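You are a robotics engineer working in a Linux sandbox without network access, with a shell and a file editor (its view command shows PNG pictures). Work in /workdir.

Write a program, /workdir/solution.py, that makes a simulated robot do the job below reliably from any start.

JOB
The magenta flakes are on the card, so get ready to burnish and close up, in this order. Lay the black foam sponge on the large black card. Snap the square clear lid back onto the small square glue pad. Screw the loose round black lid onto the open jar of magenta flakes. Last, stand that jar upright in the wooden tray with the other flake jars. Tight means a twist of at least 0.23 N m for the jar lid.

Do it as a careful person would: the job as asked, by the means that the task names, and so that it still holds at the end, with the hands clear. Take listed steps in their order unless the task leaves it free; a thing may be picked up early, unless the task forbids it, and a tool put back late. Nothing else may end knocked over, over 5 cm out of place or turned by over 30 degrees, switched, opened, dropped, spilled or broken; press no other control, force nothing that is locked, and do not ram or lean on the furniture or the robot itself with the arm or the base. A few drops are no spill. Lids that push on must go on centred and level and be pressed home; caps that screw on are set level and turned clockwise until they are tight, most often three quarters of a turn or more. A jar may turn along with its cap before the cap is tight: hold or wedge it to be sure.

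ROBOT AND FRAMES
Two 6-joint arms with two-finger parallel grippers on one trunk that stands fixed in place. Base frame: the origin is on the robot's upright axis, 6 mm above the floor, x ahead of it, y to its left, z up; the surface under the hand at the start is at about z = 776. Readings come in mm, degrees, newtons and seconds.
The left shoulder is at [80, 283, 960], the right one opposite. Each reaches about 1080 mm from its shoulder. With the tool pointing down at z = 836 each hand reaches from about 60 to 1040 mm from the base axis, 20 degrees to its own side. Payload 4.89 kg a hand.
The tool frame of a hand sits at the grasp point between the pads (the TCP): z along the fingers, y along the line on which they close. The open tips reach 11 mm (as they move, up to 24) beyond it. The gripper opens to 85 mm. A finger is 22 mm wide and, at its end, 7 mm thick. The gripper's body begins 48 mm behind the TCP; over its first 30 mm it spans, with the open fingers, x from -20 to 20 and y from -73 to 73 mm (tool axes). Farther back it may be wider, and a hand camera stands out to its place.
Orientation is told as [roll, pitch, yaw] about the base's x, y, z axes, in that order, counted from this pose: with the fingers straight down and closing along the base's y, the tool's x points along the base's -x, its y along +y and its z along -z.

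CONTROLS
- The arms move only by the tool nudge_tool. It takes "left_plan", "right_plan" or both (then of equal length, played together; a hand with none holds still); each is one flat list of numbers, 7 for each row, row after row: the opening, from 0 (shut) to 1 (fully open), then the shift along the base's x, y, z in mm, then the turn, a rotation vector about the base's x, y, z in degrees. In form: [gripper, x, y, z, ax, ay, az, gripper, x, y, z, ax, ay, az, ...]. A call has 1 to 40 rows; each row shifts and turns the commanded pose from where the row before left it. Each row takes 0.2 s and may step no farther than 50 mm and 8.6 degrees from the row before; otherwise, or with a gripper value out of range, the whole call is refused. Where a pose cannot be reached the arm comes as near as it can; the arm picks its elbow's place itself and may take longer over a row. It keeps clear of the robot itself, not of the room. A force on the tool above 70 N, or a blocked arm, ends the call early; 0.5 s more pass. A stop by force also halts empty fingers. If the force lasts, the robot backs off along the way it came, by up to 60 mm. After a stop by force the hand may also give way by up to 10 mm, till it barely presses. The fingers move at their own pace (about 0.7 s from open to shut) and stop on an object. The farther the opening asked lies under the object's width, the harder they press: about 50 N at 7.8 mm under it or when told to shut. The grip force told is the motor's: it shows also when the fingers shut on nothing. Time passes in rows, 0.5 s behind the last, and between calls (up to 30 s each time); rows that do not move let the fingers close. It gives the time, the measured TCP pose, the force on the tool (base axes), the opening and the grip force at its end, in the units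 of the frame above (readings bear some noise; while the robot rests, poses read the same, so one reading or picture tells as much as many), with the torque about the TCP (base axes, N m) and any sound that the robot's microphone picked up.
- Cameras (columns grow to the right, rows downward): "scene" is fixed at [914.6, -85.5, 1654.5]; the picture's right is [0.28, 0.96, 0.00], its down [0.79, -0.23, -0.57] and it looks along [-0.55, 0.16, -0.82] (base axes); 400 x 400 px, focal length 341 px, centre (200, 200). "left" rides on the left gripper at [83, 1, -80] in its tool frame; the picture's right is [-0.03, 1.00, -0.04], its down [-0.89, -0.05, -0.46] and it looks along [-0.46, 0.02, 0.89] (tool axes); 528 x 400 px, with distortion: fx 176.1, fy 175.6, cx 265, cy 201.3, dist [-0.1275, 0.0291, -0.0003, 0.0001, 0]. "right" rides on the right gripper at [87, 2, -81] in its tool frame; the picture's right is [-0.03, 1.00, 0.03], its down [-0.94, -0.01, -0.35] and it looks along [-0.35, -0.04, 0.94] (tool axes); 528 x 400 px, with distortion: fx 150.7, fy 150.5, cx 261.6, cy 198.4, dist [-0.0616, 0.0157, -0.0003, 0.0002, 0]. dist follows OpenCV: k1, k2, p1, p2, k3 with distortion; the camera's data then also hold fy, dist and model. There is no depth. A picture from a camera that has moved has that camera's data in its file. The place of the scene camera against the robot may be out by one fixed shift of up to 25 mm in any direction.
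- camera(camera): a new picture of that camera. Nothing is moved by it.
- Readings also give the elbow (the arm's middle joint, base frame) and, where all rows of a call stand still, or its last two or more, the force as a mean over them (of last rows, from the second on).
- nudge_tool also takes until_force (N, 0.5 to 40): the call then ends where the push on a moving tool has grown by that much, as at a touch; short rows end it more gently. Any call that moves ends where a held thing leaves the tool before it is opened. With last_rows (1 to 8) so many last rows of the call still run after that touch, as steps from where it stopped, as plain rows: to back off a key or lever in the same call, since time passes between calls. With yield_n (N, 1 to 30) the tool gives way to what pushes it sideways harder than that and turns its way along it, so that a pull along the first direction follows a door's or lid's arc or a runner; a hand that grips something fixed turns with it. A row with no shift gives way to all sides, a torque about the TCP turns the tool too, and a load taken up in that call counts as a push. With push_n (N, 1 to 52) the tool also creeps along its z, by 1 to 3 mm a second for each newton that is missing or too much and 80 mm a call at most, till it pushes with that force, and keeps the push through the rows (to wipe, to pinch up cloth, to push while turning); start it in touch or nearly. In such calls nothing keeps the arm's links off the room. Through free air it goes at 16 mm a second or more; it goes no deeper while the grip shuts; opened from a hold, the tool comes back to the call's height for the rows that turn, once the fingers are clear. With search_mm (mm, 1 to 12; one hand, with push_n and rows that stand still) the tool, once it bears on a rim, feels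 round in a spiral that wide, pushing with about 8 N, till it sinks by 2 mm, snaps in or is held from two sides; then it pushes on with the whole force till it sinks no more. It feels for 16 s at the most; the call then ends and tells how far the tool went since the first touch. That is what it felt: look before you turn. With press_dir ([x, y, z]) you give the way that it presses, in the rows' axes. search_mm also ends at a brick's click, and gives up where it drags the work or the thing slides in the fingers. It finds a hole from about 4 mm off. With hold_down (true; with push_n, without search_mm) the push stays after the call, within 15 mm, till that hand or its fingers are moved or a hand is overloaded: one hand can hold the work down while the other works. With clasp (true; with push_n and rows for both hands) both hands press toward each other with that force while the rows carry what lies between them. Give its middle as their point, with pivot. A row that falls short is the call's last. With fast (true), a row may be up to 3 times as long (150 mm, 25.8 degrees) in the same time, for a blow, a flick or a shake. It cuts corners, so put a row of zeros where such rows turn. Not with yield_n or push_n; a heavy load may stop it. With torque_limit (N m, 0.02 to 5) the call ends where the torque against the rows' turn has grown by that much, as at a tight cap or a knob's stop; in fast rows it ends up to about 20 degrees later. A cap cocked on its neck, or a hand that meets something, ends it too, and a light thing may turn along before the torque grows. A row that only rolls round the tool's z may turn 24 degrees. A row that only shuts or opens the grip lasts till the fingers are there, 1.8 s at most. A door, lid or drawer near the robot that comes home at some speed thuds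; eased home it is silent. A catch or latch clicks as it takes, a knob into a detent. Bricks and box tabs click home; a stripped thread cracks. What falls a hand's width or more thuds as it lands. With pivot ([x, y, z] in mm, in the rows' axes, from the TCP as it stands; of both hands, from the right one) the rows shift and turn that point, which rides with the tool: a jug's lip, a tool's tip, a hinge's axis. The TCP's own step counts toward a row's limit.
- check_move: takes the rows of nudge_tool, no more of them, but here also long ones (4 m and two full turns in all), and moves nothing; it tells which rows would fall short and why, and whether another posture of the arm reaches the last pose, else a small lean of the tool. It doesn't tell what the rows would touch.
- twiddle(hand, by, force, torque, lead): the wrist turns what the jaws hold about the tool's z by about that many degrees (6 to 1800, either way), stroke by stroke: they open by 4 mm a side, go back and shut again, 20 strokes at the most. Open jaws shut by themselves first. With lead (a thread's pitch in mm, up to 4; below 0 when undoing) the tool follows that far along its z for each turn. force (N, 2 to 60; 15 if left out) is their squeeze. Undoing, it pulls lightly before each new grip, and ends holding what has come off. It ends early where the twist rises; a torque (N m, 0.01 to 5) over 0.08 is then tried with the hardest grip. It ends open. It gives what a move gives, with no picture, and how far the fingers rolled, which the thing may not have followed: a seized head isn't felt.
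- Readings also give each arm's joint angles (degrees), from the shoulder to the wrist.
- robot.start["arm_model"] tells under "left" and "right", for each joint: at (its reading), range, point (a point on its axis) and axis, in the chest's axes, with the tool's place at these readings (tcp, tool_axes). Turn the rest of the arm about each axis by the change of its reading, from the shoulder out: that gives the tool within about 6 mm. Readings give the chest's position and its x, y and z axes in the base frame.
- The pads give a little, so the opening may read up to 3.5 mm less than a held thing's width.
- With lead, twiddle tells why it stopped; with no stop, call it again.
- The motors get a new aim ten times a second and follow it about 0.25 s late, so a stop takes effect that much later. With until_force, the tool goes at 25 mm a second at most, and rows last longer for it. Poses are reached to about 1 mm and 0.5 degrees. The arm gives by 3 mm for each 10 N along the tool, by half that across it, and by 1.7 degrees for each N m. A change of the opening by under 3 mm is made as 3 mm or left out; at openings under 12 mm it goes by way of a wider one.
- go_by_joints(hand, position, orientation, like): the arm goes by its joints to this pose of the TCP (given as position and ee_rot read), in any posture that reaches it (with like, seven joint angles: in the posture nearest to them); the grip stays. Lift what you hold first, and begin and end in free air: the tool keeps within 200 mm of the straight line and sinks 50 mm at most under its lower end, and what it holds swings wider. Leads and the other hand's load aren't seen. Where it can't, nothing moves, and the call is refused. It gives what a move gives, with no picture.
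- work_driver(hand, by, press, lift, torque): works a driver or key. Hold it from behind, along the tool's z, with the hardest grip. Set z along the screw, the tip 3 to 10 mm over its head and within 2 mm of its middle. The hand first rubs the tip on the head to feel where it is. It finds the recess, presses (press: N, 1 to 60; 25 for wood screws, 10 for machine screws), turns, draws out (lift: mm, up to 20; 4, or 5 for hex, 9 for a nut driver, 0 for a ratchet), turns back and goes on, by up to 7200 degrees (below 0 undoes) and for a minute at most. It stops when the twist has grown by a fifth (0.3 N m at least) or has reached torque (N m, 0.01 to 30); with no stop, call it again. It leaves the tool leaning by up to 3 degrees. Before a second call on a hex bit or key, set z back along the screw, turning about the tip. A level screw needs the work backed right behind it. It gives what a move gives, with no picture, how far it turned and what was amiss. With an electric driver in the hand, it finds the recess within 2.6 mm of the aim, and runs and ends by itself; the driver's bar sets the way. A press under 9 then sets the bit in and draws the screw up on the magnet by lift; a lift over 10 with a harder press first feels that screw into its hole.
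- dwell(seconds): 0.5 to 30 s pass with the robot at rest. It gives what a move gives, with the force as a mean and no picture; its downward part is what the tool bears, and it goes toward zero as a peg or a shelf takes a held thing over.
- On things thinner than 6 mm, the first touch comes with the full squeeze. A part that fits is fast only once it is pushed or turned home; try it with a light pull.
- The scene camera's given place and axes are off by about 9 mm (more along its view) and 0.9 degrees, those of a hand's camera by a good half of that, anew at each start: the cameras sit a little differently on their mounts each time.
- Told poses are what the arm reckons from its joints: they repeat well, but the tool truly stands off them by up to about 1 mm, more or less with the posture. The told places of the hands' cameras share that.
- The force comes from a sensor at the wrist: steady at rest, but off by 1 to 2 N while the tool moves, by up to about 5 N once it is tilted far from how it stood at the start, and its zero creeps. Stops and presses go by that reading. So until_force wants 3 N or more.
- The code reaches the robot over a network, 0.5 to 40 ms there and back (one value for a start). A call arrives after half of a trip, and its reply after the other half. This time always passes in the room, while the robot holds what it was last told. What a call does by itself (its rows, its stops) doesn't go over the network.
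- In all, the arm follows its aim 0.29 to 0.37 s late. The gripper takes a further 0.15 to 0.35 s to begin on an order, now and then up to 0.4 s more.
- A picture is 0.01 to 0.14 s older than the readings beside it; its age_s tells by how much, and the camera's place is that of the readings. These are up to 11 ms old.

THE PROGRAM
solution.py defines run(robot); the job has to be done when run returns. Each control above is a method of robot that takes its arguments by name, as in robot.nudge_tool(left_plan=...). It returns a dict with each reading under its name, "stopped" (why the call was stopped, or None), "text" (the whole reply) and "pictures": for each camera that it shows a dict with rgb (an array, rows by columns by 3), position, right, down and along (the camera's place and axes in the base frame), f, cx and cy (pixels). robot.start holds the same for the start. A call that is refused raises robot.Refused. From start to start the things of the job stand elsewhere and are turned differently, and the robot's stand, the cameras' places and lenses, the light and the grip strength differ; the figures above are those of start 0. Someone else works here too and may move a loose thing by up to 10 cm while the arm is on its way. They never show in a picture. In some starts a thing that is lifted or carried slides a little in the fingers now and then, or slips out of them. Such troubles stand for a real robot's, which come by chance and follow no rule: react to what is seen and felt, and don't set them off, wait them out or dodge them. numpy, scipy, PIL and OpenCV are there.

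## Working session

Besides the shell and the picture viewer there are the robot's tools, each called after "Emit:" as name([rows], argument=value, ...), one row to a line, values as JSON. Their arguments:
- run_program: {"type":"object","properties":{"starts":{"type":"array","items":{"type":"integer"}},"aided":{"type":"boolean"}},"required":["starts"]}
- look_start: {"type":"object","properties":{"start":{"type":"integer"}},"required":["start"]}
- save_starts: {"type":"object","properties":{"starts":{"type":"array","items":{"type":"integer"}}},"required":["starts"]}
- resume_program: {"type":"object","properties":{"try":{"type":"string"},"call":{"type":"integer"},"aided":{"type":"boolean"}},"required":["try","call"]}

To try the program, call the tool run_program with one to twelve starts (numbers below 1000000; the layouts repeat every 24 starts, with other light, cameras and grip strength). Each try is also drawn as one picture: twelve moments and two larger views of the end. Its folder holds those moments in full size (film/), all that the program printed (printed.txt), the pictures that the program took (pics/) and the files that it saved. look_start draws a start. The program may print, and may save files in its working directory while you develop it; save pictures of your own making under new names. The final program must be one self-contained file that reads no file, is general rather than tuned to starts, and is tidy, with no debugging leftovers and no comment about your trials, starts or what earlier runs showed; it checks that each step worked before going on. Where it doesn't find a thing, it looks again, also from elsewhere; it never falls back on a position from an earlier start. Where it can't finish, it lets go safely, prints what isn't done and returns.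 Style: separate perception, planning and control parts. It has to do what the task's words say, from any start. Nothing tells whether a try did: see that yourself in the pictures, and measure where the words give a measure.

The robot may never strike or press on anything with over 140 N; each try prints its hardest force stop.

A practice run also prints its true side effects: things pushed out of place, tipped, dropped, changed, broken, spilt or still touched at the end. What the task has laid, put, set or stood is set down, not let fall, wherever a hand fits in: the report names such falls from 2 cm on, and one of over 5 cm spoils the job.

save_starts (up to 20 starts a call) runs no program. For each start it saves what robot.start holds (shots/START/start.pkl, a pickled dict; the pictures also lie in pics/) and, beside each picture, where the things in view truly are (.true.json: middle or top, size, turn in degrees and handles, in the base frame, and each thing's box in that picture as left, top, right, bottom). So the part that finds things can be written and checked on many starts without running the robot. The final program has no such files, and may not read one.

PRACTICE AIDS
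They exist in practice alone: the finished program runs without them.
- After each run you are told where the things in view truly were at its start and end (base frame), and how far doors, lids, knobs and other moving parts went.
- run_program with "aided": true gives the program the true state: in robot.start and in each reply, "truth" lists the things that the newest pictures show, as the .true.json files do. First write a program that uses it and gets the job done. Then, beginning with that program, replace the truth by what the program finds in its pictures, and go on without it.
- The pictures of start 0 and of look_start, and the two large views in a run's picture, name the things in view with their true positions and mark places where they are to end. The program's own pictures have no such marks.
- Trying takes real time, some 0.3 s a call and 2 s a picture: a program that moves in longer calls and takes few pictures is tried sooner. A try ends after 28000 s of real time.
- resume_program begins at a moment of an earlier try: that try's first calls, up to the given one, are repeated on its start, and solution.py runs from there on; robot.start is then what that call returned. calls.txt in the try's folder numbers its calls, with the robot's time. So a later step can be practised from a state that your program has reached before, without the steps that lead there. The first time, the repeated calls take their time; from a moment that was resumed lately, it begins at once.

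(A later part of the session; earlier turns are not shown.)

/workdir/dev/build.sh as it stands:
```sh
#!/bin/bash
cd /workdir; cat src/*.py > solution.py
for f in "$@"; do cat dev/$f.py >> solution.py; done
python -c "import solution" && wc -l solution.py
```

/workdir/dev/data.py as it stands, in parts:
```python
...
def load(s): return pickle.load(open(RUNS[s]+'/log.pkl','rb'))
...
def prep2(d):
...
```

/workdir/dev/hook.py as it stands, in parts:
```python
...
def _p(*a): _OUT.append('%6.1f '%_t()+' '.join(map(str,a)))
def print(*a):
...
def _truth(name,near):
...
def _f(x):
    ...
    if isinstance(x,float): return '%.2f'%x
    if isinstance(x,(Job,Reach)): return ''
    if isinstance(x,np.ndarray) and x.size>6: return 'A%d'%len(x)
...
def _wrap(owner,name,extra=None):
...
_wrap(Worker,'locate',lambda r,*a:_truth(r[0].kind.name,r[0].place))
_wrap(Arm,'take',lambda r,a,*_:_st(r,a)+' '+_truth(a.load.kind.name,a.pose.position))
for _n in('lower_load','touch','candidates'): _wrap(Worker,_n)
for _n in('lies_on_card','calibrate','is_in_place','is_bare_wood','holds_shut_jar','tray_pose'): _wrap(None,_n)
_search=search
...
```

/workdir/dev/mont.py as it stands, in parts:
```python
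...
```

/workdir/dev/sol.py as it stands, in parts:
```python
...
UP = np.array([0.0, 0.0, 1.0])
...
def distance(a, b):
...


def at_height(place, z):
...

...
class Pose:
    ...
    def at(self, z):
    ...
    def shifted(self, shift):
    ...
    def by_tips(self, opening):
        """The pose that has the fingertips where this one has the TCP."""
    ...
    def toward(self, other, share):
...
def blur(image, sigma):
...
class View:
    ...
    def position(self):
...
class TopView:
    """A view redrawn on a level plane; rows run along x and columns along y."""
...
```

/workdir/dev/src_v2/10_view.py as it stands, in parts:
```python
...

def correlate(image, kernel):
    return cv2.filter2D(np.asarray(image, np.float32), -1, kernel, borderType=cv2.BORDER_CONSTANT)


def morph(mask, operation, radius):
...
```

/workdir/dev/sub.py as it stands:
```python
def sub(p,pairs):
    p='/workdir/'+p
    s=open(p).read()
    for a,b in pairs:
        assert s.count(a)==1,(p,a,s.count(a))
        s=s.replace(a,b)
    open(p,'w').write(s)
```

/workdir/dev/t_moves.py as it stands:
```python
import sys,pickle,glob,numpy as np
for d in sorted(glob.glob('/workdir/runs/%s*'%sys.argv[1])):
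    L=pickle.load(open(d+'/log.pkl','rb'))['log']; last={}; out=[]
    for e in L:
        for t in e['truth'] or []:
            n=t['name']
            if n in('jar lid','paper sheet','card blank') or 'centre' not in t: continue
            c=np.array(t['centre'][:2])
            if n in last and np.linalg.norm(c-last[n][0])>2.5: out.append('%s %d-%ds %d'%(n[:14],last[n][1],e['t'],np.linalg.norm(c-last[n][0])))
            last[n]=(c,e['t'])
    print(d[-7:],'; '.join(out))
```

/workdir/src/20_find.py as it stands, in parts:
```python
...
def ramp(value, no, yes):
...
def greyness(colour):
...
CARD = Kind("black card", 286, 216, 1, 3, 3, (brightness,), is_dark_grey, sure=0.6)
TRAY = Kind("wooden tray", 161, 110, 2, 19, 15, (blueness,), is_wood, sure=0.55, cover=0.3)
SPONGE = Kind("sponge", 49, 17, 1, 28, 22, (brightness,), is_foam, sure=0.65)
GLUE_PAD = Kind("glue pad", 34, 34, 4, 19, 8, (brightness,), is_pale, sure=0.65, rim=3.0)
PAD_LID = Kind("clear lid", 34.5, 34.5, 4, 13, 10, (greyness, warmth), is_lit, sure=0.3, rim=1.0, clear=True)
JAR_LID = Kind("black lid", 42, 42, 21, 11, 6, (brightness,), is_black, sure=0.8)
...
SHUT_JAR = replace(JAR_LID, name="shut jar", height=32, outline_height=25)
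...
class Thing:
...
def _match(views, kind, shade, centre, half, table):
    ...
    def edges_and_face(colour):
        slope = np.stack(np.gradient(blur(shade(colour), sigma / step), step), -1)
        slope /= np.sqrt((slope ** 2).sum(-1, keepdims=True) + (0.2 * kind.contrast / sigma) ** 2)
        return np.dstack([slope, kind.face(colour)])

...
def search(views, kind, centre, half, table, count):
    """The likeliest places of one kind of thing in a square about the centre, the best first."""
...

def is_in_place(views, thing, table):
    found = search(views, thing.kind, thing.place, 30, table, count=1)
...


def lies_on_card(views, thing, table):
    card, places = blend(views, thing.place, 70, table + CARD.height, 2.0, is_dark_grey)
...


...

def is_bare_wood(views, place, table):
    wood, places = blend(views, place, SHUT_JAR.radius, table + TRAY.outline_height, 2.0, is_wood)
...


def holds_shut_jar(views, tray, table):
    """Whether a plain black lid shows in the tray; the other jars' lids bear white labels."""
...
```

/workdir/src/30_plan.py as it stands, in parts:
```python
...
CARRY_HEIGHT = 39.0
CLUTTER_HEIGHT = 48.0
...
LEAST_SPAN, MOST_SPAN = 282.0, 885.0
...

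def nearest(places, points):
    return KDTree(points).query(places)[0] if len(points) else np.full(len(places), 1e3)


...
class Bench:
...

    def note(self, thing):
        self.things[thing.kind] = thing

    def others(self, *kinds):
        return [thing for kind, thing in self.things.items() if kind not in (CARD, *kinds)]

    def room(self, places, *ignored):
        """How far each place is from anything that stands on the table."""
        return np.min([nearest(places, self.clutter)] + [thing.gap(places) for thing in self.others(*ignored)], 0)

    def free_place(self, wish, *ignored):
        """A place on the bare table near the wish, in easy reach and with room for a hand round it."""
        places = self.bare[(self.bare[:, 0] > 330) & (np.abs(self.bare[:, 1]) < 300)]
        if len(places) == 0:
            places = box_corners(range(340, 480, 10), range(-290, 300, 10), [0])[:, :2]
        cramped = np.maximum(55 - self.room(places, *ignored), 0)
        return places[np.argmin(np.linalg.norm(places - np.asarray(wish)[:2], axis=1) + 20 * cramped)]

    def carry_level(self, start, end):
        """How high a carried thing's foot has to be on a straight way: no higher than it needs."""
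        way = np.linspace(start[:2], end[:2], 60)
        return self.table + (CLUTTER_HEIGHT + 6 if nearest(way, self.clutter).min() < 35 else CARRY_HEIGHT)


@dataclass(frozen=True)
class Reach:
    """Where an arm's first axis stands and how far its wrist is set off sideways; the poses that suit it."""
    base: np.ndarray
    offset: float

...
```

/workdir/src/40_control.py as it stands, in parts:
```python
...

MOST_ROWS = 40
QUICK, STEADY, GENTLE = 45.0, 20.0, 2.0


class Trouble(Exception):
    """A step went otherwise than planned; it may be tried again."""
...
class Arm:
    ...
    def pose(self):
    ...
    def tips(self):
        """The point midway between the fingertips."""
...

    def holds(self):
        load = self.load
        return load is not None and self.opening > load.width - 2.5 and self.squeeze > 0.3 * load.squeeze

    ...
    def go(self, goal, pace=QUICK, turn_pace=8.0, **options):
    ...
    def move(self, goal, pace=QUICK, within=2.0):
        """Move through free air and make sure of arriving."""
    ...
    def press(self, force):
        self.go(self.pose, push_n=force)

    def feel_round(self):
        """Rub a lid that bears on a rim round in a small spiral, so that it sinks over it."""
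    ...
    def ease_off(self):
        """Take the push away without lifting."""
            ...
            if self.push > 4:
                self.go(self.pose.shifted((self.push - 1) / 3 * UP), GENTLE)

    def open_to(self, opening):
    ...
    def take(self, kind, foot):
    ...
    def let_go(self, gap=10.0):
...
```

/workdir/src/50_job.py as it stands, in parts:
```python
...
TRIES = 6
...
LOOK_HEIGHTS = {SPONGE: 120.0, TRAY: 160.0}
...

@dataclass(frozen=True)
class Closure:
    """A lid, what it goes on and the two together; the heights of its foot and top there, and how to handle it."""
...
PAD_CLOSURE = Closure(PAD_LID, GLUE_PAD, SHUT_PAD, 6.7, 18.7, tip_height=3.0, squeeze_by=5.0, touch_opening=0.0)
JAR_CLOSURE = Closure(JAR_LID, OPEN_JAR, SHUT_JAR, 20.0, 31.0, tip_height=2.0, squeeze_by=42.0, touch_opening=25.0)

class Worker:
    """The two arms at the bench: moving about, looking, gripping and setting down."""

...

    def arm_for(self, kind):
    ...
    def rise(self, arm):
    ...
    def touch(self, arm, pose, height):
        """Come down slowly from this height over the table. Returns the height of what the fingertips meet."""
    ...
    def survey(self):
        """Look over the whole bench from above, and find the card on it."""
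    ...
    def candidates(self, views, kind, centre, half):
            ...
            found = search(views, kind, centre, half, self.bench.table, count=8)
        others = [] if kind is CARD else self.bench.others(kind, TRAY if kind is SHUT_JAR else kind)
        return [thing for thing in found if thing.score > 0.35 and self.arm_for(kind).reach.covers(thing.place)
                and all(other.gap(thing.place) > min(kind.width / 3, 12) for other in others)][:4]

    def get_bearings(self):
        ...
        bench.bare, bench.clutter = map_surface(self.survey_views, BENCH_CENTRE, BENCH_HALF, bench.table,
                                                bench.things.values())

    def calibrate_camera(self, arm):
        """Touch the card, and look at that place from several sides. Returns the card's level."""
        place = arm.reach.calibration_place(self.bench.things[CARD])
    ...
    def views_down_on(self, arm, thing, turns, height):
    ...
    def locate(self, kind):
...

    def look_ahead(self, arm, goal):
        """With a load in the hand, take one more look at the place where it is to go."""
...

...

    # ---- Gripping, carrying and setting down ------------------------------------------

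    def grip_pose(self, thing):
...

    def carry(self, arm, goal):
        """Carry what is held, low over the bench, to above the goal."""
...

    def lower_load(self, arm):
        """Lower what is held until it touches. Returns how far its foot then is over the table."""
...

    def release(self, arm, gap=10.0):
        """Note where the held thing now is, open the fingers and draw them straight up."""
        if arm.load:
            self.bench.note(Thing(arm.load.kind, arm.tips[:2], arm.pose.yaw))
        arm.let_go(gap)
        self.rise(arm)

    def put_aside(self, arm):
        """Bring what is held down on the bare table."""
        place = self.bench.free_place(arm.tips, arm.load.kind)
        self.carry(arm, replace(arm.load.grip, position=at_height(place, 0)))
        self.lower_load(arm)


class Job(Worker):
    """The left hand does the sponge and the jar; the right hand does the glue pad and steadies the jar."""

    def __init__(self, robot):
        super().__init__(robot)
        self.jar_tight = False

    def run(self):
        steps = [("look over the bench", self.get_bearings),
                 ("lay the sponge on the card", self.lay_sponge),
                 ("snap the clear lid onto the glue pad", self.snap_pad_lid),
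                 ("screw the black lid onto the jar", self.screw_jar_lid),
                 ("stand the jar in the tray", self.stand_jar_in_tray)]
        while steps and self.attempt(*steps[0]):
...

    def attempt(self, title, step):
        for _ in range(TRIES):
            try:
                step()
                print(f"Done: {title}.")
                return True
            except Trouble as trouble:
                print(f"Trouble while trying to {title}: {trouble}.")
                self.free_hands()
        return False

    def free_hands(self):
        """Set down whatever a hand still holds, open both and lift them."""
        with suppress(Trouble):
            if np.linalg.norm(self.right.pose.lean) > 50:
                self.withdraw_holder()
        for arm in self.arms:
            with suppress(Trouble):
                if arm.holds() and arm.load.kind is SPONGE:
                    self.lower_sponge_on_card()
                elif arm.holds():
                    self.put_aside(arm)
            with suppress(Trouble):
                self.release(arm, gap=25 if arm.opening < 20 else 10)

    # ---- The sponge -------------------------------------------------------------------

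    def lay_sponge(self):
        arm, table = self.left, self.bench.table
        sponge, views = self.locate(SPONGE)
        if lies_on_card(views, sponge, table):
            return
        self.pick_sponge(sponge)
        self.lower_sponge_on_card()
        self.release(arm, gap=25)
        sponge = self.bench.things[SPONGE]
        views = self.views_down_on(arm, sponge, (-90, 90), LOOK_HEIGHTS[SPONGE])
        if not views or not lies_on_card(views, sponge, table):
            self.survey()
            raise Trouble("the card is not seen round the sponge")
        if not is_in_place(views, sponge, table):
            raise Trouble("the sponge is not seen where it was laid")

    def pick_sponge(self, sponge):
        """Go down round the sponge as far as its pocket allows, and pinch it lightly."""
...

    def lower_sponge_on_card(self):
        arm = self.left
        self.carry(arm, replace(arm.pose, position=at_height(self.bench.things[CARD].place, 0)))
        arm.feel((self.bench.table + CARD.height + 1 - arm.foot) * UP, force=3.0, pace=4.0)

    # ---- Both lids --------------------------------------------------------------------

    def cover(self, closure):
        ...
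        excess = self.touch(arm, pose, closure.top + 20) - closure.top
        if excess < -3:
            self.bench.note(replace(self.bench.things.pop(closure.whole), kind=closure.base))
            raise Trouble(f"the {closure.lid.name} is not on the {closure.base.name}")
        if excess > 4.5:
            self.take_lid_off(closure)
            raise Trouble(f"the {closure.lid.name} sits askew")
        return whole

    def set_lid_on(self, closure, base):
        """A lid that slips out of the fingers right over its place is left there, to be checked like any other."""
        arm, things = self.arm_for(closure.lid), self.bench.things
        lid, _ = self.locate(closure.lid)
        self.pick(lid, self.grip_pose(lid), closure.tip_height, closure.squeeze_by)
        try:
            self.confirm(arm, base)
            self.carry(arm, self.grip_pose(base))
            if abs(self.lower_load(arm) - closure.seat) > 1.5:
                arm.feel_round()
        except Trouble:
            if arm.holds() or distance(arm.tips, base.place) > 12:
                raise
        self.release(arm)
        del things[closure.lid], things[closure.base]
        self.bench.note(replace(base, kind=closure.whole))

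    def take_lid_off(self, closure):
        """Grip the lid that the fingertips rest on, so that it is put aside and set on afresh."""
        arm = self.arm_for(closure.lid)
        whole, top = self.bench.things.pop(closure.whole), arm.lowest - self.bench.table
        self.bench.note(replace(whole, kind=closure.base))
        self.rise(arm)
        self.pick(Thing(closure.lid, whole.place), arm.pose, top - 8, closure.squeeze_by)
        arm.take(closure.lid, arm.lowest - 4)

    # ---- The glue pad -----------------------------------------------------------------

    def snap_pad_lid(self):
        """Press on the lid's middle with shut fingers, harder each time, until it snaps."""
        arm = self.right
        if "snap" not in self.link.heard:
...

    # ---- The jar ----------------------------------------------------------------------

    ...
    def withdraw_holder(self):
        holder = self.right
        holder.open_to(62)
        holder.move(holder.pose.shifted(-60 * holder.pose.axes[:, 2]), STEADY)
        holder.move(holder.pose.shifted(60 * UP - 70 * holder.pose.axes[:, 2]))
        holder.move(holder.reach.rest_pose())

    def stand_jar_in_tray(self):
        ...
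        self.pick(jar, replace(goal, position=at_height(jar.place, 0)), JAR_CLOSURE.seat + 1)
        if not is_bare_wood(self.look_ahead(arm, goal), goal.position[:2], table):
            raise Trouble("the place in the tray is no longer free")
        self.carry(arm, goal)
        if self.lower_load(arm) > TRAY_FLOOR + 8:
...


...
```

```bash
cd /workdir/dev && python t_moves.py 021; cat > t_x.py <<'EOF'
from data import *
from PIL import Image
L,z,D=prep2('021_start13')
ims=[]
for t0 in (195.0,234.0,317.2,325.4):
    i=[k for k,e in enumerate(L) if abs(e['t']-t0)<0.3][0]
    V=[L[i-1]['view'],L[i]['view']]
    c=np.mean([v.position[:2] for v in V],0)
    row=[]
    for v in V:
        top=TopView(v,c,70,z+10,0.5); row.append(np.clip(top.colour*200,0,255))
    top=TopView(V[0],c,70,z+10,1.0)
    sl=np.hypot(*np.gradient(blur(greyness(top.colour),1.2)))
    row.append(cv2.resize(np.dstack([np.clip(sl/0.05,0,1)*255,(sl>0.1)*255,(sl>0.2)*255]).astype(np.float32),(281,281),interpolation=0))
    ims.append(np.vstack(row))
Image.fromarray(np.hstack(ims).astype(np.uint8)).save('/workdir/dbg/a.png')
EOF
python t_x.py
```

```text
start10 pen 15-15s 26; burnishing spo 133-169s 323; pad lid 198-225s 117; pad lid 225-241s 83; magenta flake  311-332s 2; magenta flake  332-526s 421
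start11 burnishing spo 136-172s 322; pad lid 201-224s 65; pad lid 224-242s 85; magenta flake  334-457s 273; magenta flake  472-494s 187; magenta flake  494-510s 78
start12 burnishing spo 139-177s 321; mini stamp pad 193-199s 54; pad lid 234-260s 412; pad lid 260-277s 82; magenta flake  358-392s 5; magenta flake  392-581s 440
start13 burnishing spo 131-164s 323; pad lid 195-220s 201; pad lid 220-228s 61; mini stamp pad 234-255s 10; pad lid 234-255s 8
start14 burnishing spo 138-174s 323; pad lid 204-227s 84; pad lid 227-242s 89; magenta flake  338-468s 225; magenta flake  486-516s 412; magenta flake  516-536s 85
start17 burnishing spo 137-172s 323; pad lid 201-233s 131; pad lid 247-272s 7; pad lid 272-289s 75; magenta flake  357-390s 5; magenta flake  396-526s 204; magenta flake  543-572s 391; magenta flake  572-591s 82
start18 burnishing spo 135-171s 325; pad lid 200-225s 23; pad lid 225-240s 80; magenta flake  317-511s 262
start19 burnishing spo 134-172s 324; pad lid 201-226s 119; pad lid 226-241s 84; magenta flake  315-336s 6; magenta flake  336-477s 66; magenta flake  477-522s 173
_start3 pen 16-16s 26; pencil 16-16s 63; burnishing spo 165-203s 324; pad lid 234-260s 208; pad lid 260-277s 83; magenta flake  370-498s 130; magenta flake  513-535s 177; magenta flake  535-552s 81
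_start5 burnishing spo 138-177s 325; pad lid 208-233s 170; pad lid 233-253s 77; magenta flake  339-527s 238
_start8 burnishing spo 140-176s 319; pad lid 216-241s 133; pad lid 241-258s 81; magenta flake  359-556s 136
_start9 pen 16-16s 26; pencil 16-16s 63; burnishing spo 138-174s 321; pad lid 205-227s 299; pad lid 227-242s 86; magenta flake  330-465s 150; magenta flake  480-506s 78; magenta flake  506-522s 78
```

View /workdir/dbg/a.png

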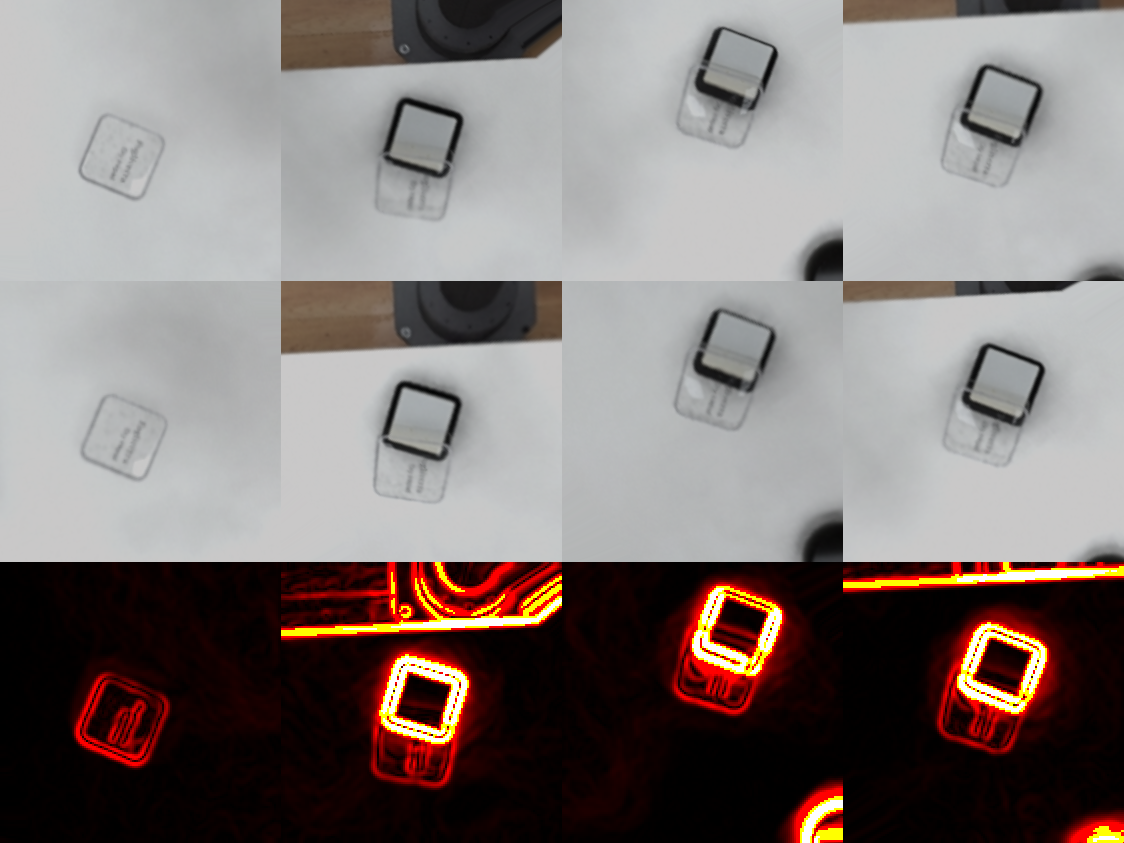

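```bash
cd /workdir/dev && python - <<'EOF'
from sub import sub
sub('src/20_find.py',[
('''        slope = np.stack(np.gradient(blur(shade(colour), sigma / step), step), -1)
        slope /= np.sqrt((slope ** 2).sum(-1, keepdims=True) + (0.2 * kind.contrast / sigma) ** 2)
''','''        slope = slopes_of(shade(colour), sigma, step)
        slope /= np.sqrt((slope ** 2).sum(-1, keepdims=True) + (0.2 * kind.contrast / sigma) ** 2)
        if kind.clear:
            too_stark = np.linalg.norm(slopes_of(greyness(colour), sigma, step), axis=-1) > 0.17
            slope[morph(too_stark, cv2.MORPH_DILATE, 3)] = 0
''')])
sub('src/10_view.py',[
('''def correlate(image''','''def slopes_of(image, sigma, step):
    return np.stack(np.gradient(blur(image, sigma / step), step), -1)


def correlate(image''')])
EOF
cat > t_x.py <<'EOF'
from data import *
from multiprocessing import Pool
def f(d):
    L,z,D=prep2(d); out=[]
    for i in range(1,len(L)):
        a,b=L[i-1],L[i]
        if a['arm']==b['arm']=='right' and 'locate' in b['by'] and 'locate' in a['by'] and abs(abs(a['view'].pose.yaw-b['view'].pose.yaw)-180)<3 and distance(a['view'].position,b['view'].position)<50:
            V=[a['view'],b['view']]; c=np.mean([v.position[:2] for v in V],0)
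            T=[t for t in b['truth']+a['truth'] if t['name']=='pad lid' and distance(t['centre'],c)<50]
            r=search(V,PAD_LID,c,35,z,1)[0]
            tag='none' if not T else 'flat' if T[0]['centre'][2]<z+9 else 'lean' if T[0]['tilt']>8 else 'on'
            out.append('%s %.2f'%(tag,r.score)+(' e%.0f'%distance(r.place,T[0]['centre']) if T else ''))
    return d+' '+'; '.join(out[:9])
if __name__=='__main__':
    with Pool(6) as p:
        for r in p.map(f,[os.path.basename(d) for d in sorted(glob.glob('/workdir/runs/021_*')+glob.glob('/workdir/runs/018_*'))]): print(r)
EOF
nproc; OMP_NUM_THREADS=1 python t_x.py
```

```text
2
018_start0 none 0.18; flat 0.43 e0
018_start1 none 0.16; flat 0.64 e1
018_start15 none 0.16; flat 0.77 e1
018_start16 none 0.17; flat 0.77 e0
018_start2 none 0.18; flat 0.76 e1
018_start3 none 0.17; none 0.33; none 0.32; none 0.30; flat 0.63 e1
018_start4 none 0.17; flat 0.65 e1
018_start6 none 0.17; flat 0.66 e1
021_start10 none 0.19; flat 0.63 e1; on 0.17 e6
021_start11 none 0.16; flat 0.66 e1; on 0.17 e6
021_start12 none 0.14; none 0.17; flat 0.67 e1; on 0.17 e6
021_start13 none 0.15; flat 0.69 e1; lean 0.31 e0; lean 0.28 e1; lean 0.36 e1; lean 0.39 e2; lean 0.33 e1; lean 0.32 e0; lean 0.26 e2
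021_start14 none 0.17; flat 0.72 e1; on 0.18 e6
021_start17 none 0.16; flat 0.72 e0; none 0.16; flat 0.73 e0; on 0.18 e6
021_start18 none 0.17; flat 0.60 e1; on 0.18 e12
021_start19 none 0.18; flat 0.68 e0; on 0.19 e6
021_start3 none 0.17; flat 0.64 e0; on 0.20 e4
021_start5 none 0.16; flat 0.67 e1; on 0.18 e24
021_start8 none 0.15; flat 0.69 e1; on 0.17 e6
021_start9 none 0.16; flat 0.74 e1; on 0.18 e13
```

```bash
cd /workdir/dev && python - <<'EOF'
from sub import sub
def cut(p,a,b,new=''):
    p='/workdir/'+p; s=open(p).read(); i=s.index(a); j=s.index(b,i); open(p,'w').write(s[:i]+new+s[j:]); return s[i:j]
sub('src/20_find.py',[("is_lit, sure=0.3,","is_lit, sure=0.36,"),("is_foam, sure=0.65","is_foam, sure=0.55")])
cut('src/20_find.py','def is_bare_wood','def holds_shut_jar')
cut('src/20_find.py','def is_in_place','def lies_on_card','''def spot_near(views, thing, table):
    """Roughly where a thing lies that has just left the fingers, even if it is tilted. None if it is not seen."""
    found = search(views, thing.kind, thing.place, 45, table, count=1) if views else []
    return found[0] if found and found[0].score > 0.65 * thing.kind.sure else None


''')
closure=cut('src/50_job.py','@dataclass(frozen=True)\nclass Closure','class Worker')
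sub('src/30_plan.py',[('def nearest(',closure+'def nearest('),
('np.full(len(places), 1e3)','np.full(np.shape(places)[:-1], 1e3)'),
('''    def note(self, thing):
        self.things[thing.kind] = thing
''','''    def note(self, thing):
        """Remember a thing; a lid that lies on its base becomes one thing with it."""
        self.things[thing.kind] = thing
        for closure in (PAD_CLOSURE, JAR_CLOSURE):
            base = self.things.get(closure.base)
            if thing.kind is closure.lid and base and distance(thing.place, base.place) < 10:
                del self.things[closure.lid]
                self.rename(closure.base, closure.whole)

    def rename(self, old, new):
        self.things[new] = replace(self.things.pop(old), kind=new)
''')])
cut('src/30_plan.py','    def free_place','@dataclass(frozen=True)\nclass Reach','''    def free_place(self, wish, *ignored):
        """A place on the bare table near the wish, in easy reach and with room for a hand round it."""
        places = self.bare
        awkward = np.maximum(330 - places[:, 0], 0) + np.maximum(np.abs(places[:, 1]) - 300, 0)
        cramped = np.maximum(55 - self.room(places, *ignored), 0)
        return places[np.argmin(np.linalg.norm(places - np.asarray(wish)[:2], axis=1) + 20 * (awkward + cramped))]

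    def way(self, reach, start, end, kind):
        """The bend that takes a carried thing over as few others as can be, and how high its foot has to go."""
        bends = np.vstack([(start[:2] + end[:2]) / 2, self.bare[::23]])
        ways = np.concatenate([np.linspace(start[:2], bends, 50), np.linspace(bends, end[:2], 50)])
        spans = np.linalg.norm(ways - reach.base, axis=-1)
        dislike = 1 + 8 * ramp(self.room(ways, kind), 35, 20) + np.abs(spans - np.clip(spans, LEAST_SPAN, MOST_SPAN))
        best = np.argmin((np.linalg.norm(np.gradient(ways, axis=0), axis=-1) * dislike).sum(0))
        over_clutter = nearest(ways[:, best], self.clutter).min() < 35
        return bends[best], self.table + (CLUTTER_HEIGHT + 6 if over_clutter else CARRY_HEIGHT)


''')
sub('src/40_control.py',[("self.opening > load.width - 2.5 and","self.opening > 0.3 * load.width and"),
('''    def holds(self):''','''    def pinches(self):
        return self.opening > 3 and self.squeeze > 0.7

    def holds(self):''')])
cut('src/50_job.py','    def look_ahead','    # ---- Gripping')
cut('src/50_job.py','    def carry(self','    def lower_load','''    def pick_askew(self, thing):
        """Grip a thing that leans on another one, by the two sides that still stand upright."""
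        arm, width = self.arm_for(thing.kind), thing.kind.width
        self.rise(arm)
        arm.open_to(width + 24)
        surface = self.touch(arm, self.grip_pose(thing), 55)
        arm.move(arm.pose.shifted(max(12 - surface, 4) * UP), within=0.5)
        arm.open_to(width - 8)
        if not arm.pinches():
            raise Trouble(f"the fingers missed the {thing.kind.name}")
        arm.take(thing.kind, self.bench.table)

    def carry(self, arm, goal):
        """Carry what is held, low over the bench, to above the goal."""
        goal = goal.by_tips(arm.opening)
        bend, level = self.bench.way(arm.reach, arm.pose.position, goal.position, arm.load.kind)
        level += arm.load.drop
        arm.move(arm.pose.at(level), STEADY)
        arm.move(replace(arm.pose.toward(goal, 0.5), position=at_height(bend, level)), STEADY, within=4.0)
        arm.move(goal.at(level), STEADY, within=0.5)

''')
cut('src/50_job.py','    def release(self','class Job','''    def release(self, arm, gap=10.0):
        """Note where the held thing now is, open the fingers and draw them straight up."""
        if arm.load:
            self.bench.note(Thing(arm.load.kind, arm.tips[:2], arm.pose.yaw))
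        arm.let_go(gap)
        self.rise(arm)

    def put_aside(self, arm):
        """Set what is held down on the bare table."""
        place = self.bench.free_place(arm.tips, arm.load.kind)
        self.carry(arm, replace(arm.load.grip, position=at_height(place, 0)))
        self.lower_load(arm)
        self.release(arm)

    def retrieve(self, arm):
        """See where a thing has fallen; if it may lean on another one, set it flat on the bare table."""
        bench, kind = self.bench, arm.load.kind
        lost = Thing(kind, arm.tips[:2], arm.pose.yaw)
        arm.let_go()
        fallen = spot_near(self.views_down_on(arm, lost, (-90, 90), 90), lost, bench.table)
        bench.note(fallen or lost)
        if fallen and kind in bench.things and kind is not SPONGE and bench.room(fallen.place, kind) < kind.radius:
            self.pick_askew(fallen)
            self.put_aside(arm)


''')
cut('src/50_job.py','    def attempt(self','    # ---- The sponge','''    def attempt(self, title, step):
        for _ in range(TRIES):
            try:
                step()
                print(f"Done: {title}.")
                return True
            except Trouble as trouble:
                print(f"Trouble while trying to {title}: {trouble}.")
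            with suppress(Trouble):
                self.withdraw_holder()
            for arm in self.arms:
                self.free_hand(arm)
        return False

    def free_hand(self, arm):
        """Set down what the hand holds, look after what it has lost, and lift it clear."""
        for _ in range(3):
            with suppress(Trouble):
                if arm.holds() and arm.load.kind is SPONGE:
                    self.put_sponge_on_card()
                elif arm.holds():
                    self.put_aside(arm)
                elif arm.load:
                    self.retrieve(arm)
        with suppress(Trouble):
            if arm.holds():
                self.lower_load(arm)
        with suppress(Trouble):
            if arm.load or arm.pinches():
                self.release(arm)
            self.rise(arm)

''')
cut('src/50_job.py','    def lay_sponge','    def pick_sponge','''    def lay_sponge(self):
        table = self.bench.table
        sponge, views = self.locate(SPONGE)
        if lies_on_card(views, sponge, table):
            return
        self.pick_sponge(sponge)
        self.put_sponge_on_card()
        views = self.views_down_on(self.left, self.bench.things[SPONGE], (-90, 90), LOOK_HEIGHTS[SPONGE])
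        sponge = spot_near(views, self.bench.things[SPONGE], table)
        if not sponge or not lies_on_card(views, sponge, table):
            self.survey()
            raise Trouble("the sponge is not seen on the card")

''')
sub('src/50_job.py',[('def lower_sponge_on_card','def put_sponge_on_card'),
('''force=3.0, pace=4.0)
''','''force=3.0, pace=4.0)
        self.release(arm, gap=25)
'''),
('''        others = [] if kind is CARD else self.bench.others(kind, TRAY if kind is SHUT_JAR else kind)
''','''        others = [] if kind is CARD else self.bench.others(kind, *([TRAY, JAR_LID] if kind is SHUT_JAR else []))
'''),
('''                                                bench.things.values())
''','''                                                bench.things.values())
        if len(bench.bare) == 0:
            raise Trouble("no bare table is in sight")
'''),
])
cut('src/50_job.py','        if excess < -3:','    # ---- The jar ---','''        if excess < -3:
            self.bench.rename(closure.whole, closure.base)
            raise Trouble(f"the {closure.lid.name} is not on the {closure.base.name}")
        if excess > 4.5:
            self.take_lid_off(closure)
            raise Trouble(f"the {closure.lid.name} sits askew")
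        return whole

    def set_lid_on(self, closure, base):
        arm = self.arm_for(closure.lid)
        lid, _ = self.locate(closure.lid)
        self.pick(lid, self.grip_pose(lid), closure.tip_height, closure.squeeze_by)
        self.carry(arm, self.grip_pose(base))
        if self.lower_load(arm) > closure.seat + 3:
            arm.feel_round()
        if not -6.2 < arm.foot - self.bench.table - closure.seat < 3:
            raise Trouble(f"the {closure.lid.name} did not settle on the {closure.base.name}")
        self.release(arm)

    def take_lid_off(self, closure):
        self.pick_askew(replace(self.bench.things[closure.whole], kind=closure.lid))
        self.bench.rename(closure.whole, closure.base)

    # ---- The glue pad -----------------------------------------------------------------

    def snap_pad_lid(self):
        """Press on the lid's middle with shut fingers until it has been heard to snap."""
        arm = self.right
        self.cover(PAD_CLOSURE)
        arm.press(38)
        if "snap" not in self.link.heard:
            arm.press(52)
        arm.ease_off()
        self.rise(arm)
        if "snap" not in self.link.heard:
            self.take_lid_off(PAD_CLOSURE)
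            raise Trouble("the lid did not snap on")

''')
sub('src/50_job.py',[('''        self.put_aside(arm)
        self.release(arm)
''','''        self.put_aside(arm)
'''),
('''        if not is_bare_wood(self.look_ahead(arm, goal), goal.position[:2], table):
            raise Trouble("the place in the tray is no longer free")
''',''),
('''        holder = self.right
        holder.open_to(62)
''','''        holder = self.right
        if np.linalg.norm(holder.pose.lean) < 50:
            return
        holder.open_to(62)
''')])
EOF
grep -h -A3 "push_n': 30" ../runs/021_*/debug.txt | grep push_n | cut -c1-150; grep -h "search_mm" ../runs/021_start11/calls.txt | cut -c1-600
```

```text
 259.1   play right 1 {'push_n': 30}  | P([ 402.7 -365.5  818. ] -36.2 [ 0.  -0.5]) F[-3.3  1.3 28.9] tw-0.00 w0.0 sq54.1  
 260.3   play right 1 {'push_n': 42}  | P([ 403.1 -365.1  817. ] -36.2 [-0.  -0.4]) F[-4.5 -0.6 40.2] tw0.01 w0.0 sq53.9 snap 
 296.7   play right 1 {'push_n': 30}  | P([299.9  95.5 815.6] 61.9 [-0.  -0.2]) F[-4.1 -5.7 29.2] tw0.02 w0.0 sq79.1  
 298.0   play right 1 {'push_n': 42}  | P([300.5  96.1 815.5] 61.9 [ 0.3 -0.4]) F[-4.5 -5.7 40.2] tw0.01 w0.0 sq79.5  
 299.3   play right 1 {'push_n': 52}  | P([300.8  96.3 814.3] 61.9 [ 0.3 -0.5]) F[-5.6 -7.  50.5] tw0.01 w0.0 sq79.9 snap 
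 263.7   play right 1 {'push_n': 30}  | P([ 337.  -330.5  820.3] -40.4 [0. 0.]) F[-3.1  0.6 28. ] tw0.00 w0.0 sq78.5  
 265.0   play right 1 {'push_n': 42}  | P([ 337.2 -330.5  819.2] -40.4 [-0.1 -0.3]) F[-7.3  0.8 44.5] tw0.01 w0.0 sq78.6 snap 
 260.3   play right 1 {'push_n': 30}  | P([ 416.2 -181.3  831. ] 38.5 [-0.3 -0.1]) F[-4.6 -2.6 24.6] tw0.02 w0.0 sq29.4 snap 
 297.6   play right 1 {'push_n': 30}  | P([ 356.7 -140.2  823.9] 28.4 [ 0.1 -0. ]) F[-7.6 -4.8 35.3] tw-0.01 w0.0 sq50.7 snap 
 278.9   play right 1 {'push_n': 30}  | P([ 501.7 -286.7  821.3] 3.5 [-0.1 -0.3]) F[-3.7 -0.8 27.5] tw0.01 w0.0 sq54.0  
 280.2   play right 1 {'push_n': 42}  | P([ 502.1 -286.8  820.3] 3.5 [-0.1 -0.4]) F[-4.7 -0.3 38.9] tw0.01 w0.0 sq53.8 snap 
```

```bash
cd /workdir/dev && python - <<'EOF'
from sub import sub
sub('src/40_control.py',[('''        self.go(self.pose, push_n=force)
''','''        """Push along the fingers; past what the robot regulates by itself, the arm's give sets the force."""
        self.go(self.pose, push_n=min(force, MOST_PUSH))
        if force > MOST_PUSH:
            self.go(self.pose.shifted((self.push - force) * GIVE * UP), GENTLE)
'''),('(self.push - 1) / 3 * UP','(self.push - 1) * GIVE * UP'),
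('MOST_ROWS = 40\n','MOST_ROWS = 40\nMOST_PUSH = 52.0\nGIVE = 0.32\n')])
sub('src/50_job.py',[('''        arm.press(38)
        if "snap" not in self.link.heard:
            arm.press(52)
''','''        for force in (38, 52, 60):
            arm.press(force)
            if "snap" in self.link.heard:
                break
''')])
sub('dev/hook.py',[("'is_in_place','is_bare_wood',","'spot_near',"),("_wrap(Arm,'take'","_wrap(Bench,'way')\n_wrap(Arm,'take'"),("(Job,Reach)","(Job,Reach,Bench)")])
EOF
grep -H " snap " ../runs/021_start{9,18,5,11}/debug.txt | grep play | cut -c1-220; head -3 ../runs/021_start11/calls.txt | cut -c1-200; grep -n -i "search" ../runs/021_start11/calls.txt | cut -c1-400; ls ../runs/021_start11; ./build.sh hook
```

```text
../runs/021_start9/debug.txt: 234.3   play right 24 {'until_force': 4.0} stopped in row 19  | P([435.3 -91.7 814.3] 31.7 [-0.  -0.1]) F[-0.6 -0.3  0.4] tw0.01 w34.8 sq43.9 snap TRUE [435.0, -92.0, 794.0] y32.0 t0 [788.0,
../runs/021_start18/debug.txt: 232.8   play right 24 {'until_force': 4.0} stopped in row 19  | P([ 358.4 -213.3  807.1] 39.6 [-0.1  0.2]) F[-0.4 -0.4 -0.5] tw-0.01 w34.7 sq36.1 snap TRUE [358.0, -213.0, 788.0] y-50.0 t0 
../runs/021_start5/debug.txt: 246.0   play right 0 {'push_n': 10, 'search_mm': 5} stopped in row 2 ( | P([ 297.2 -154.   815.4] 7.6 [-0.3  0.2]) F[1.  0.1 0.2] tw0.02 w34.7 sq47.7 snap TRUE [298.0, -154.0, 796.0] y-83.0 
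../runs/021_start11/debug.txt: 235.3   play right 0 {'push_n': 10, 'search_mm': 5} stopped in row 2 ( | P([ 323.6 -222.6  807. ] 5.8 [0.1 0.1]) F[-0.1  0.1  1.2] tw0.01 w34.8 sq41.3 snap TRUE [323.0, -222.0, 787.0] y-84.
1 3.0 s nudge_tool
2 4.0 s nudge_tool
3 6.8 s nudge_tool
calls.txt
debug.txt
film
film.png
log.pkl
pics
printed.txt
solution.py
1487 solution.py
```

```bash
cd /workdir/dev && cat > slip.py <<'EOF'

# ---------------- DEV: injected drops ----------------
_carry=Worker.carry; _DONE=set(); _RNG=[None]
_PLAN={'lay_sponge':(20,320),'snap_pad_lid':(0,32),'set_lid_on':(0,38),'stand_jar_in_tray':(20,70)}
def _carry2(self,arm,goal):
    if _RNG[0] is None: _RNG[0]=np.random.default_rng(int(abs(self.bench.table)*1e4))
    names=[f.name for f in traceback.extract_stack()]
    key=next((k for k in _PLAN if k in names),None)
    if key is None or key in _DONE: return _carry(self,arm,goal)
    _DONE.add(key); d=_RNG[0].uniform(*_PLAN[key])
    g=goal.by_tips(arm.opening)
    bend,level=self.bench.way(arm.reach,arm.pose.position,g.position,arm.load.kind); level+=arm.load.drop
    u=at_height(bend-g.position[:2],0); u/=np.linalg.norm(u)
    arm.move(arm.pose.at(level),STEADY); arm.move(g.at(level).shifted(d*u),STEADY)
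    load,asked=arm.load,arm.asked_opening
    arm.let_go(14); arm.go(arm.pose.shifted(-min(d,10)*u+15*UP))
    _p('INJECT',load.kind.name,'%.0f'%d,_truth(load.kind.name,arm.pose.position))
    arm.load=load; arm.open_to(asked)
Worker.carry=_carry2
EOF
./build.sh hook slip
```

```text
1506 solution.py
```

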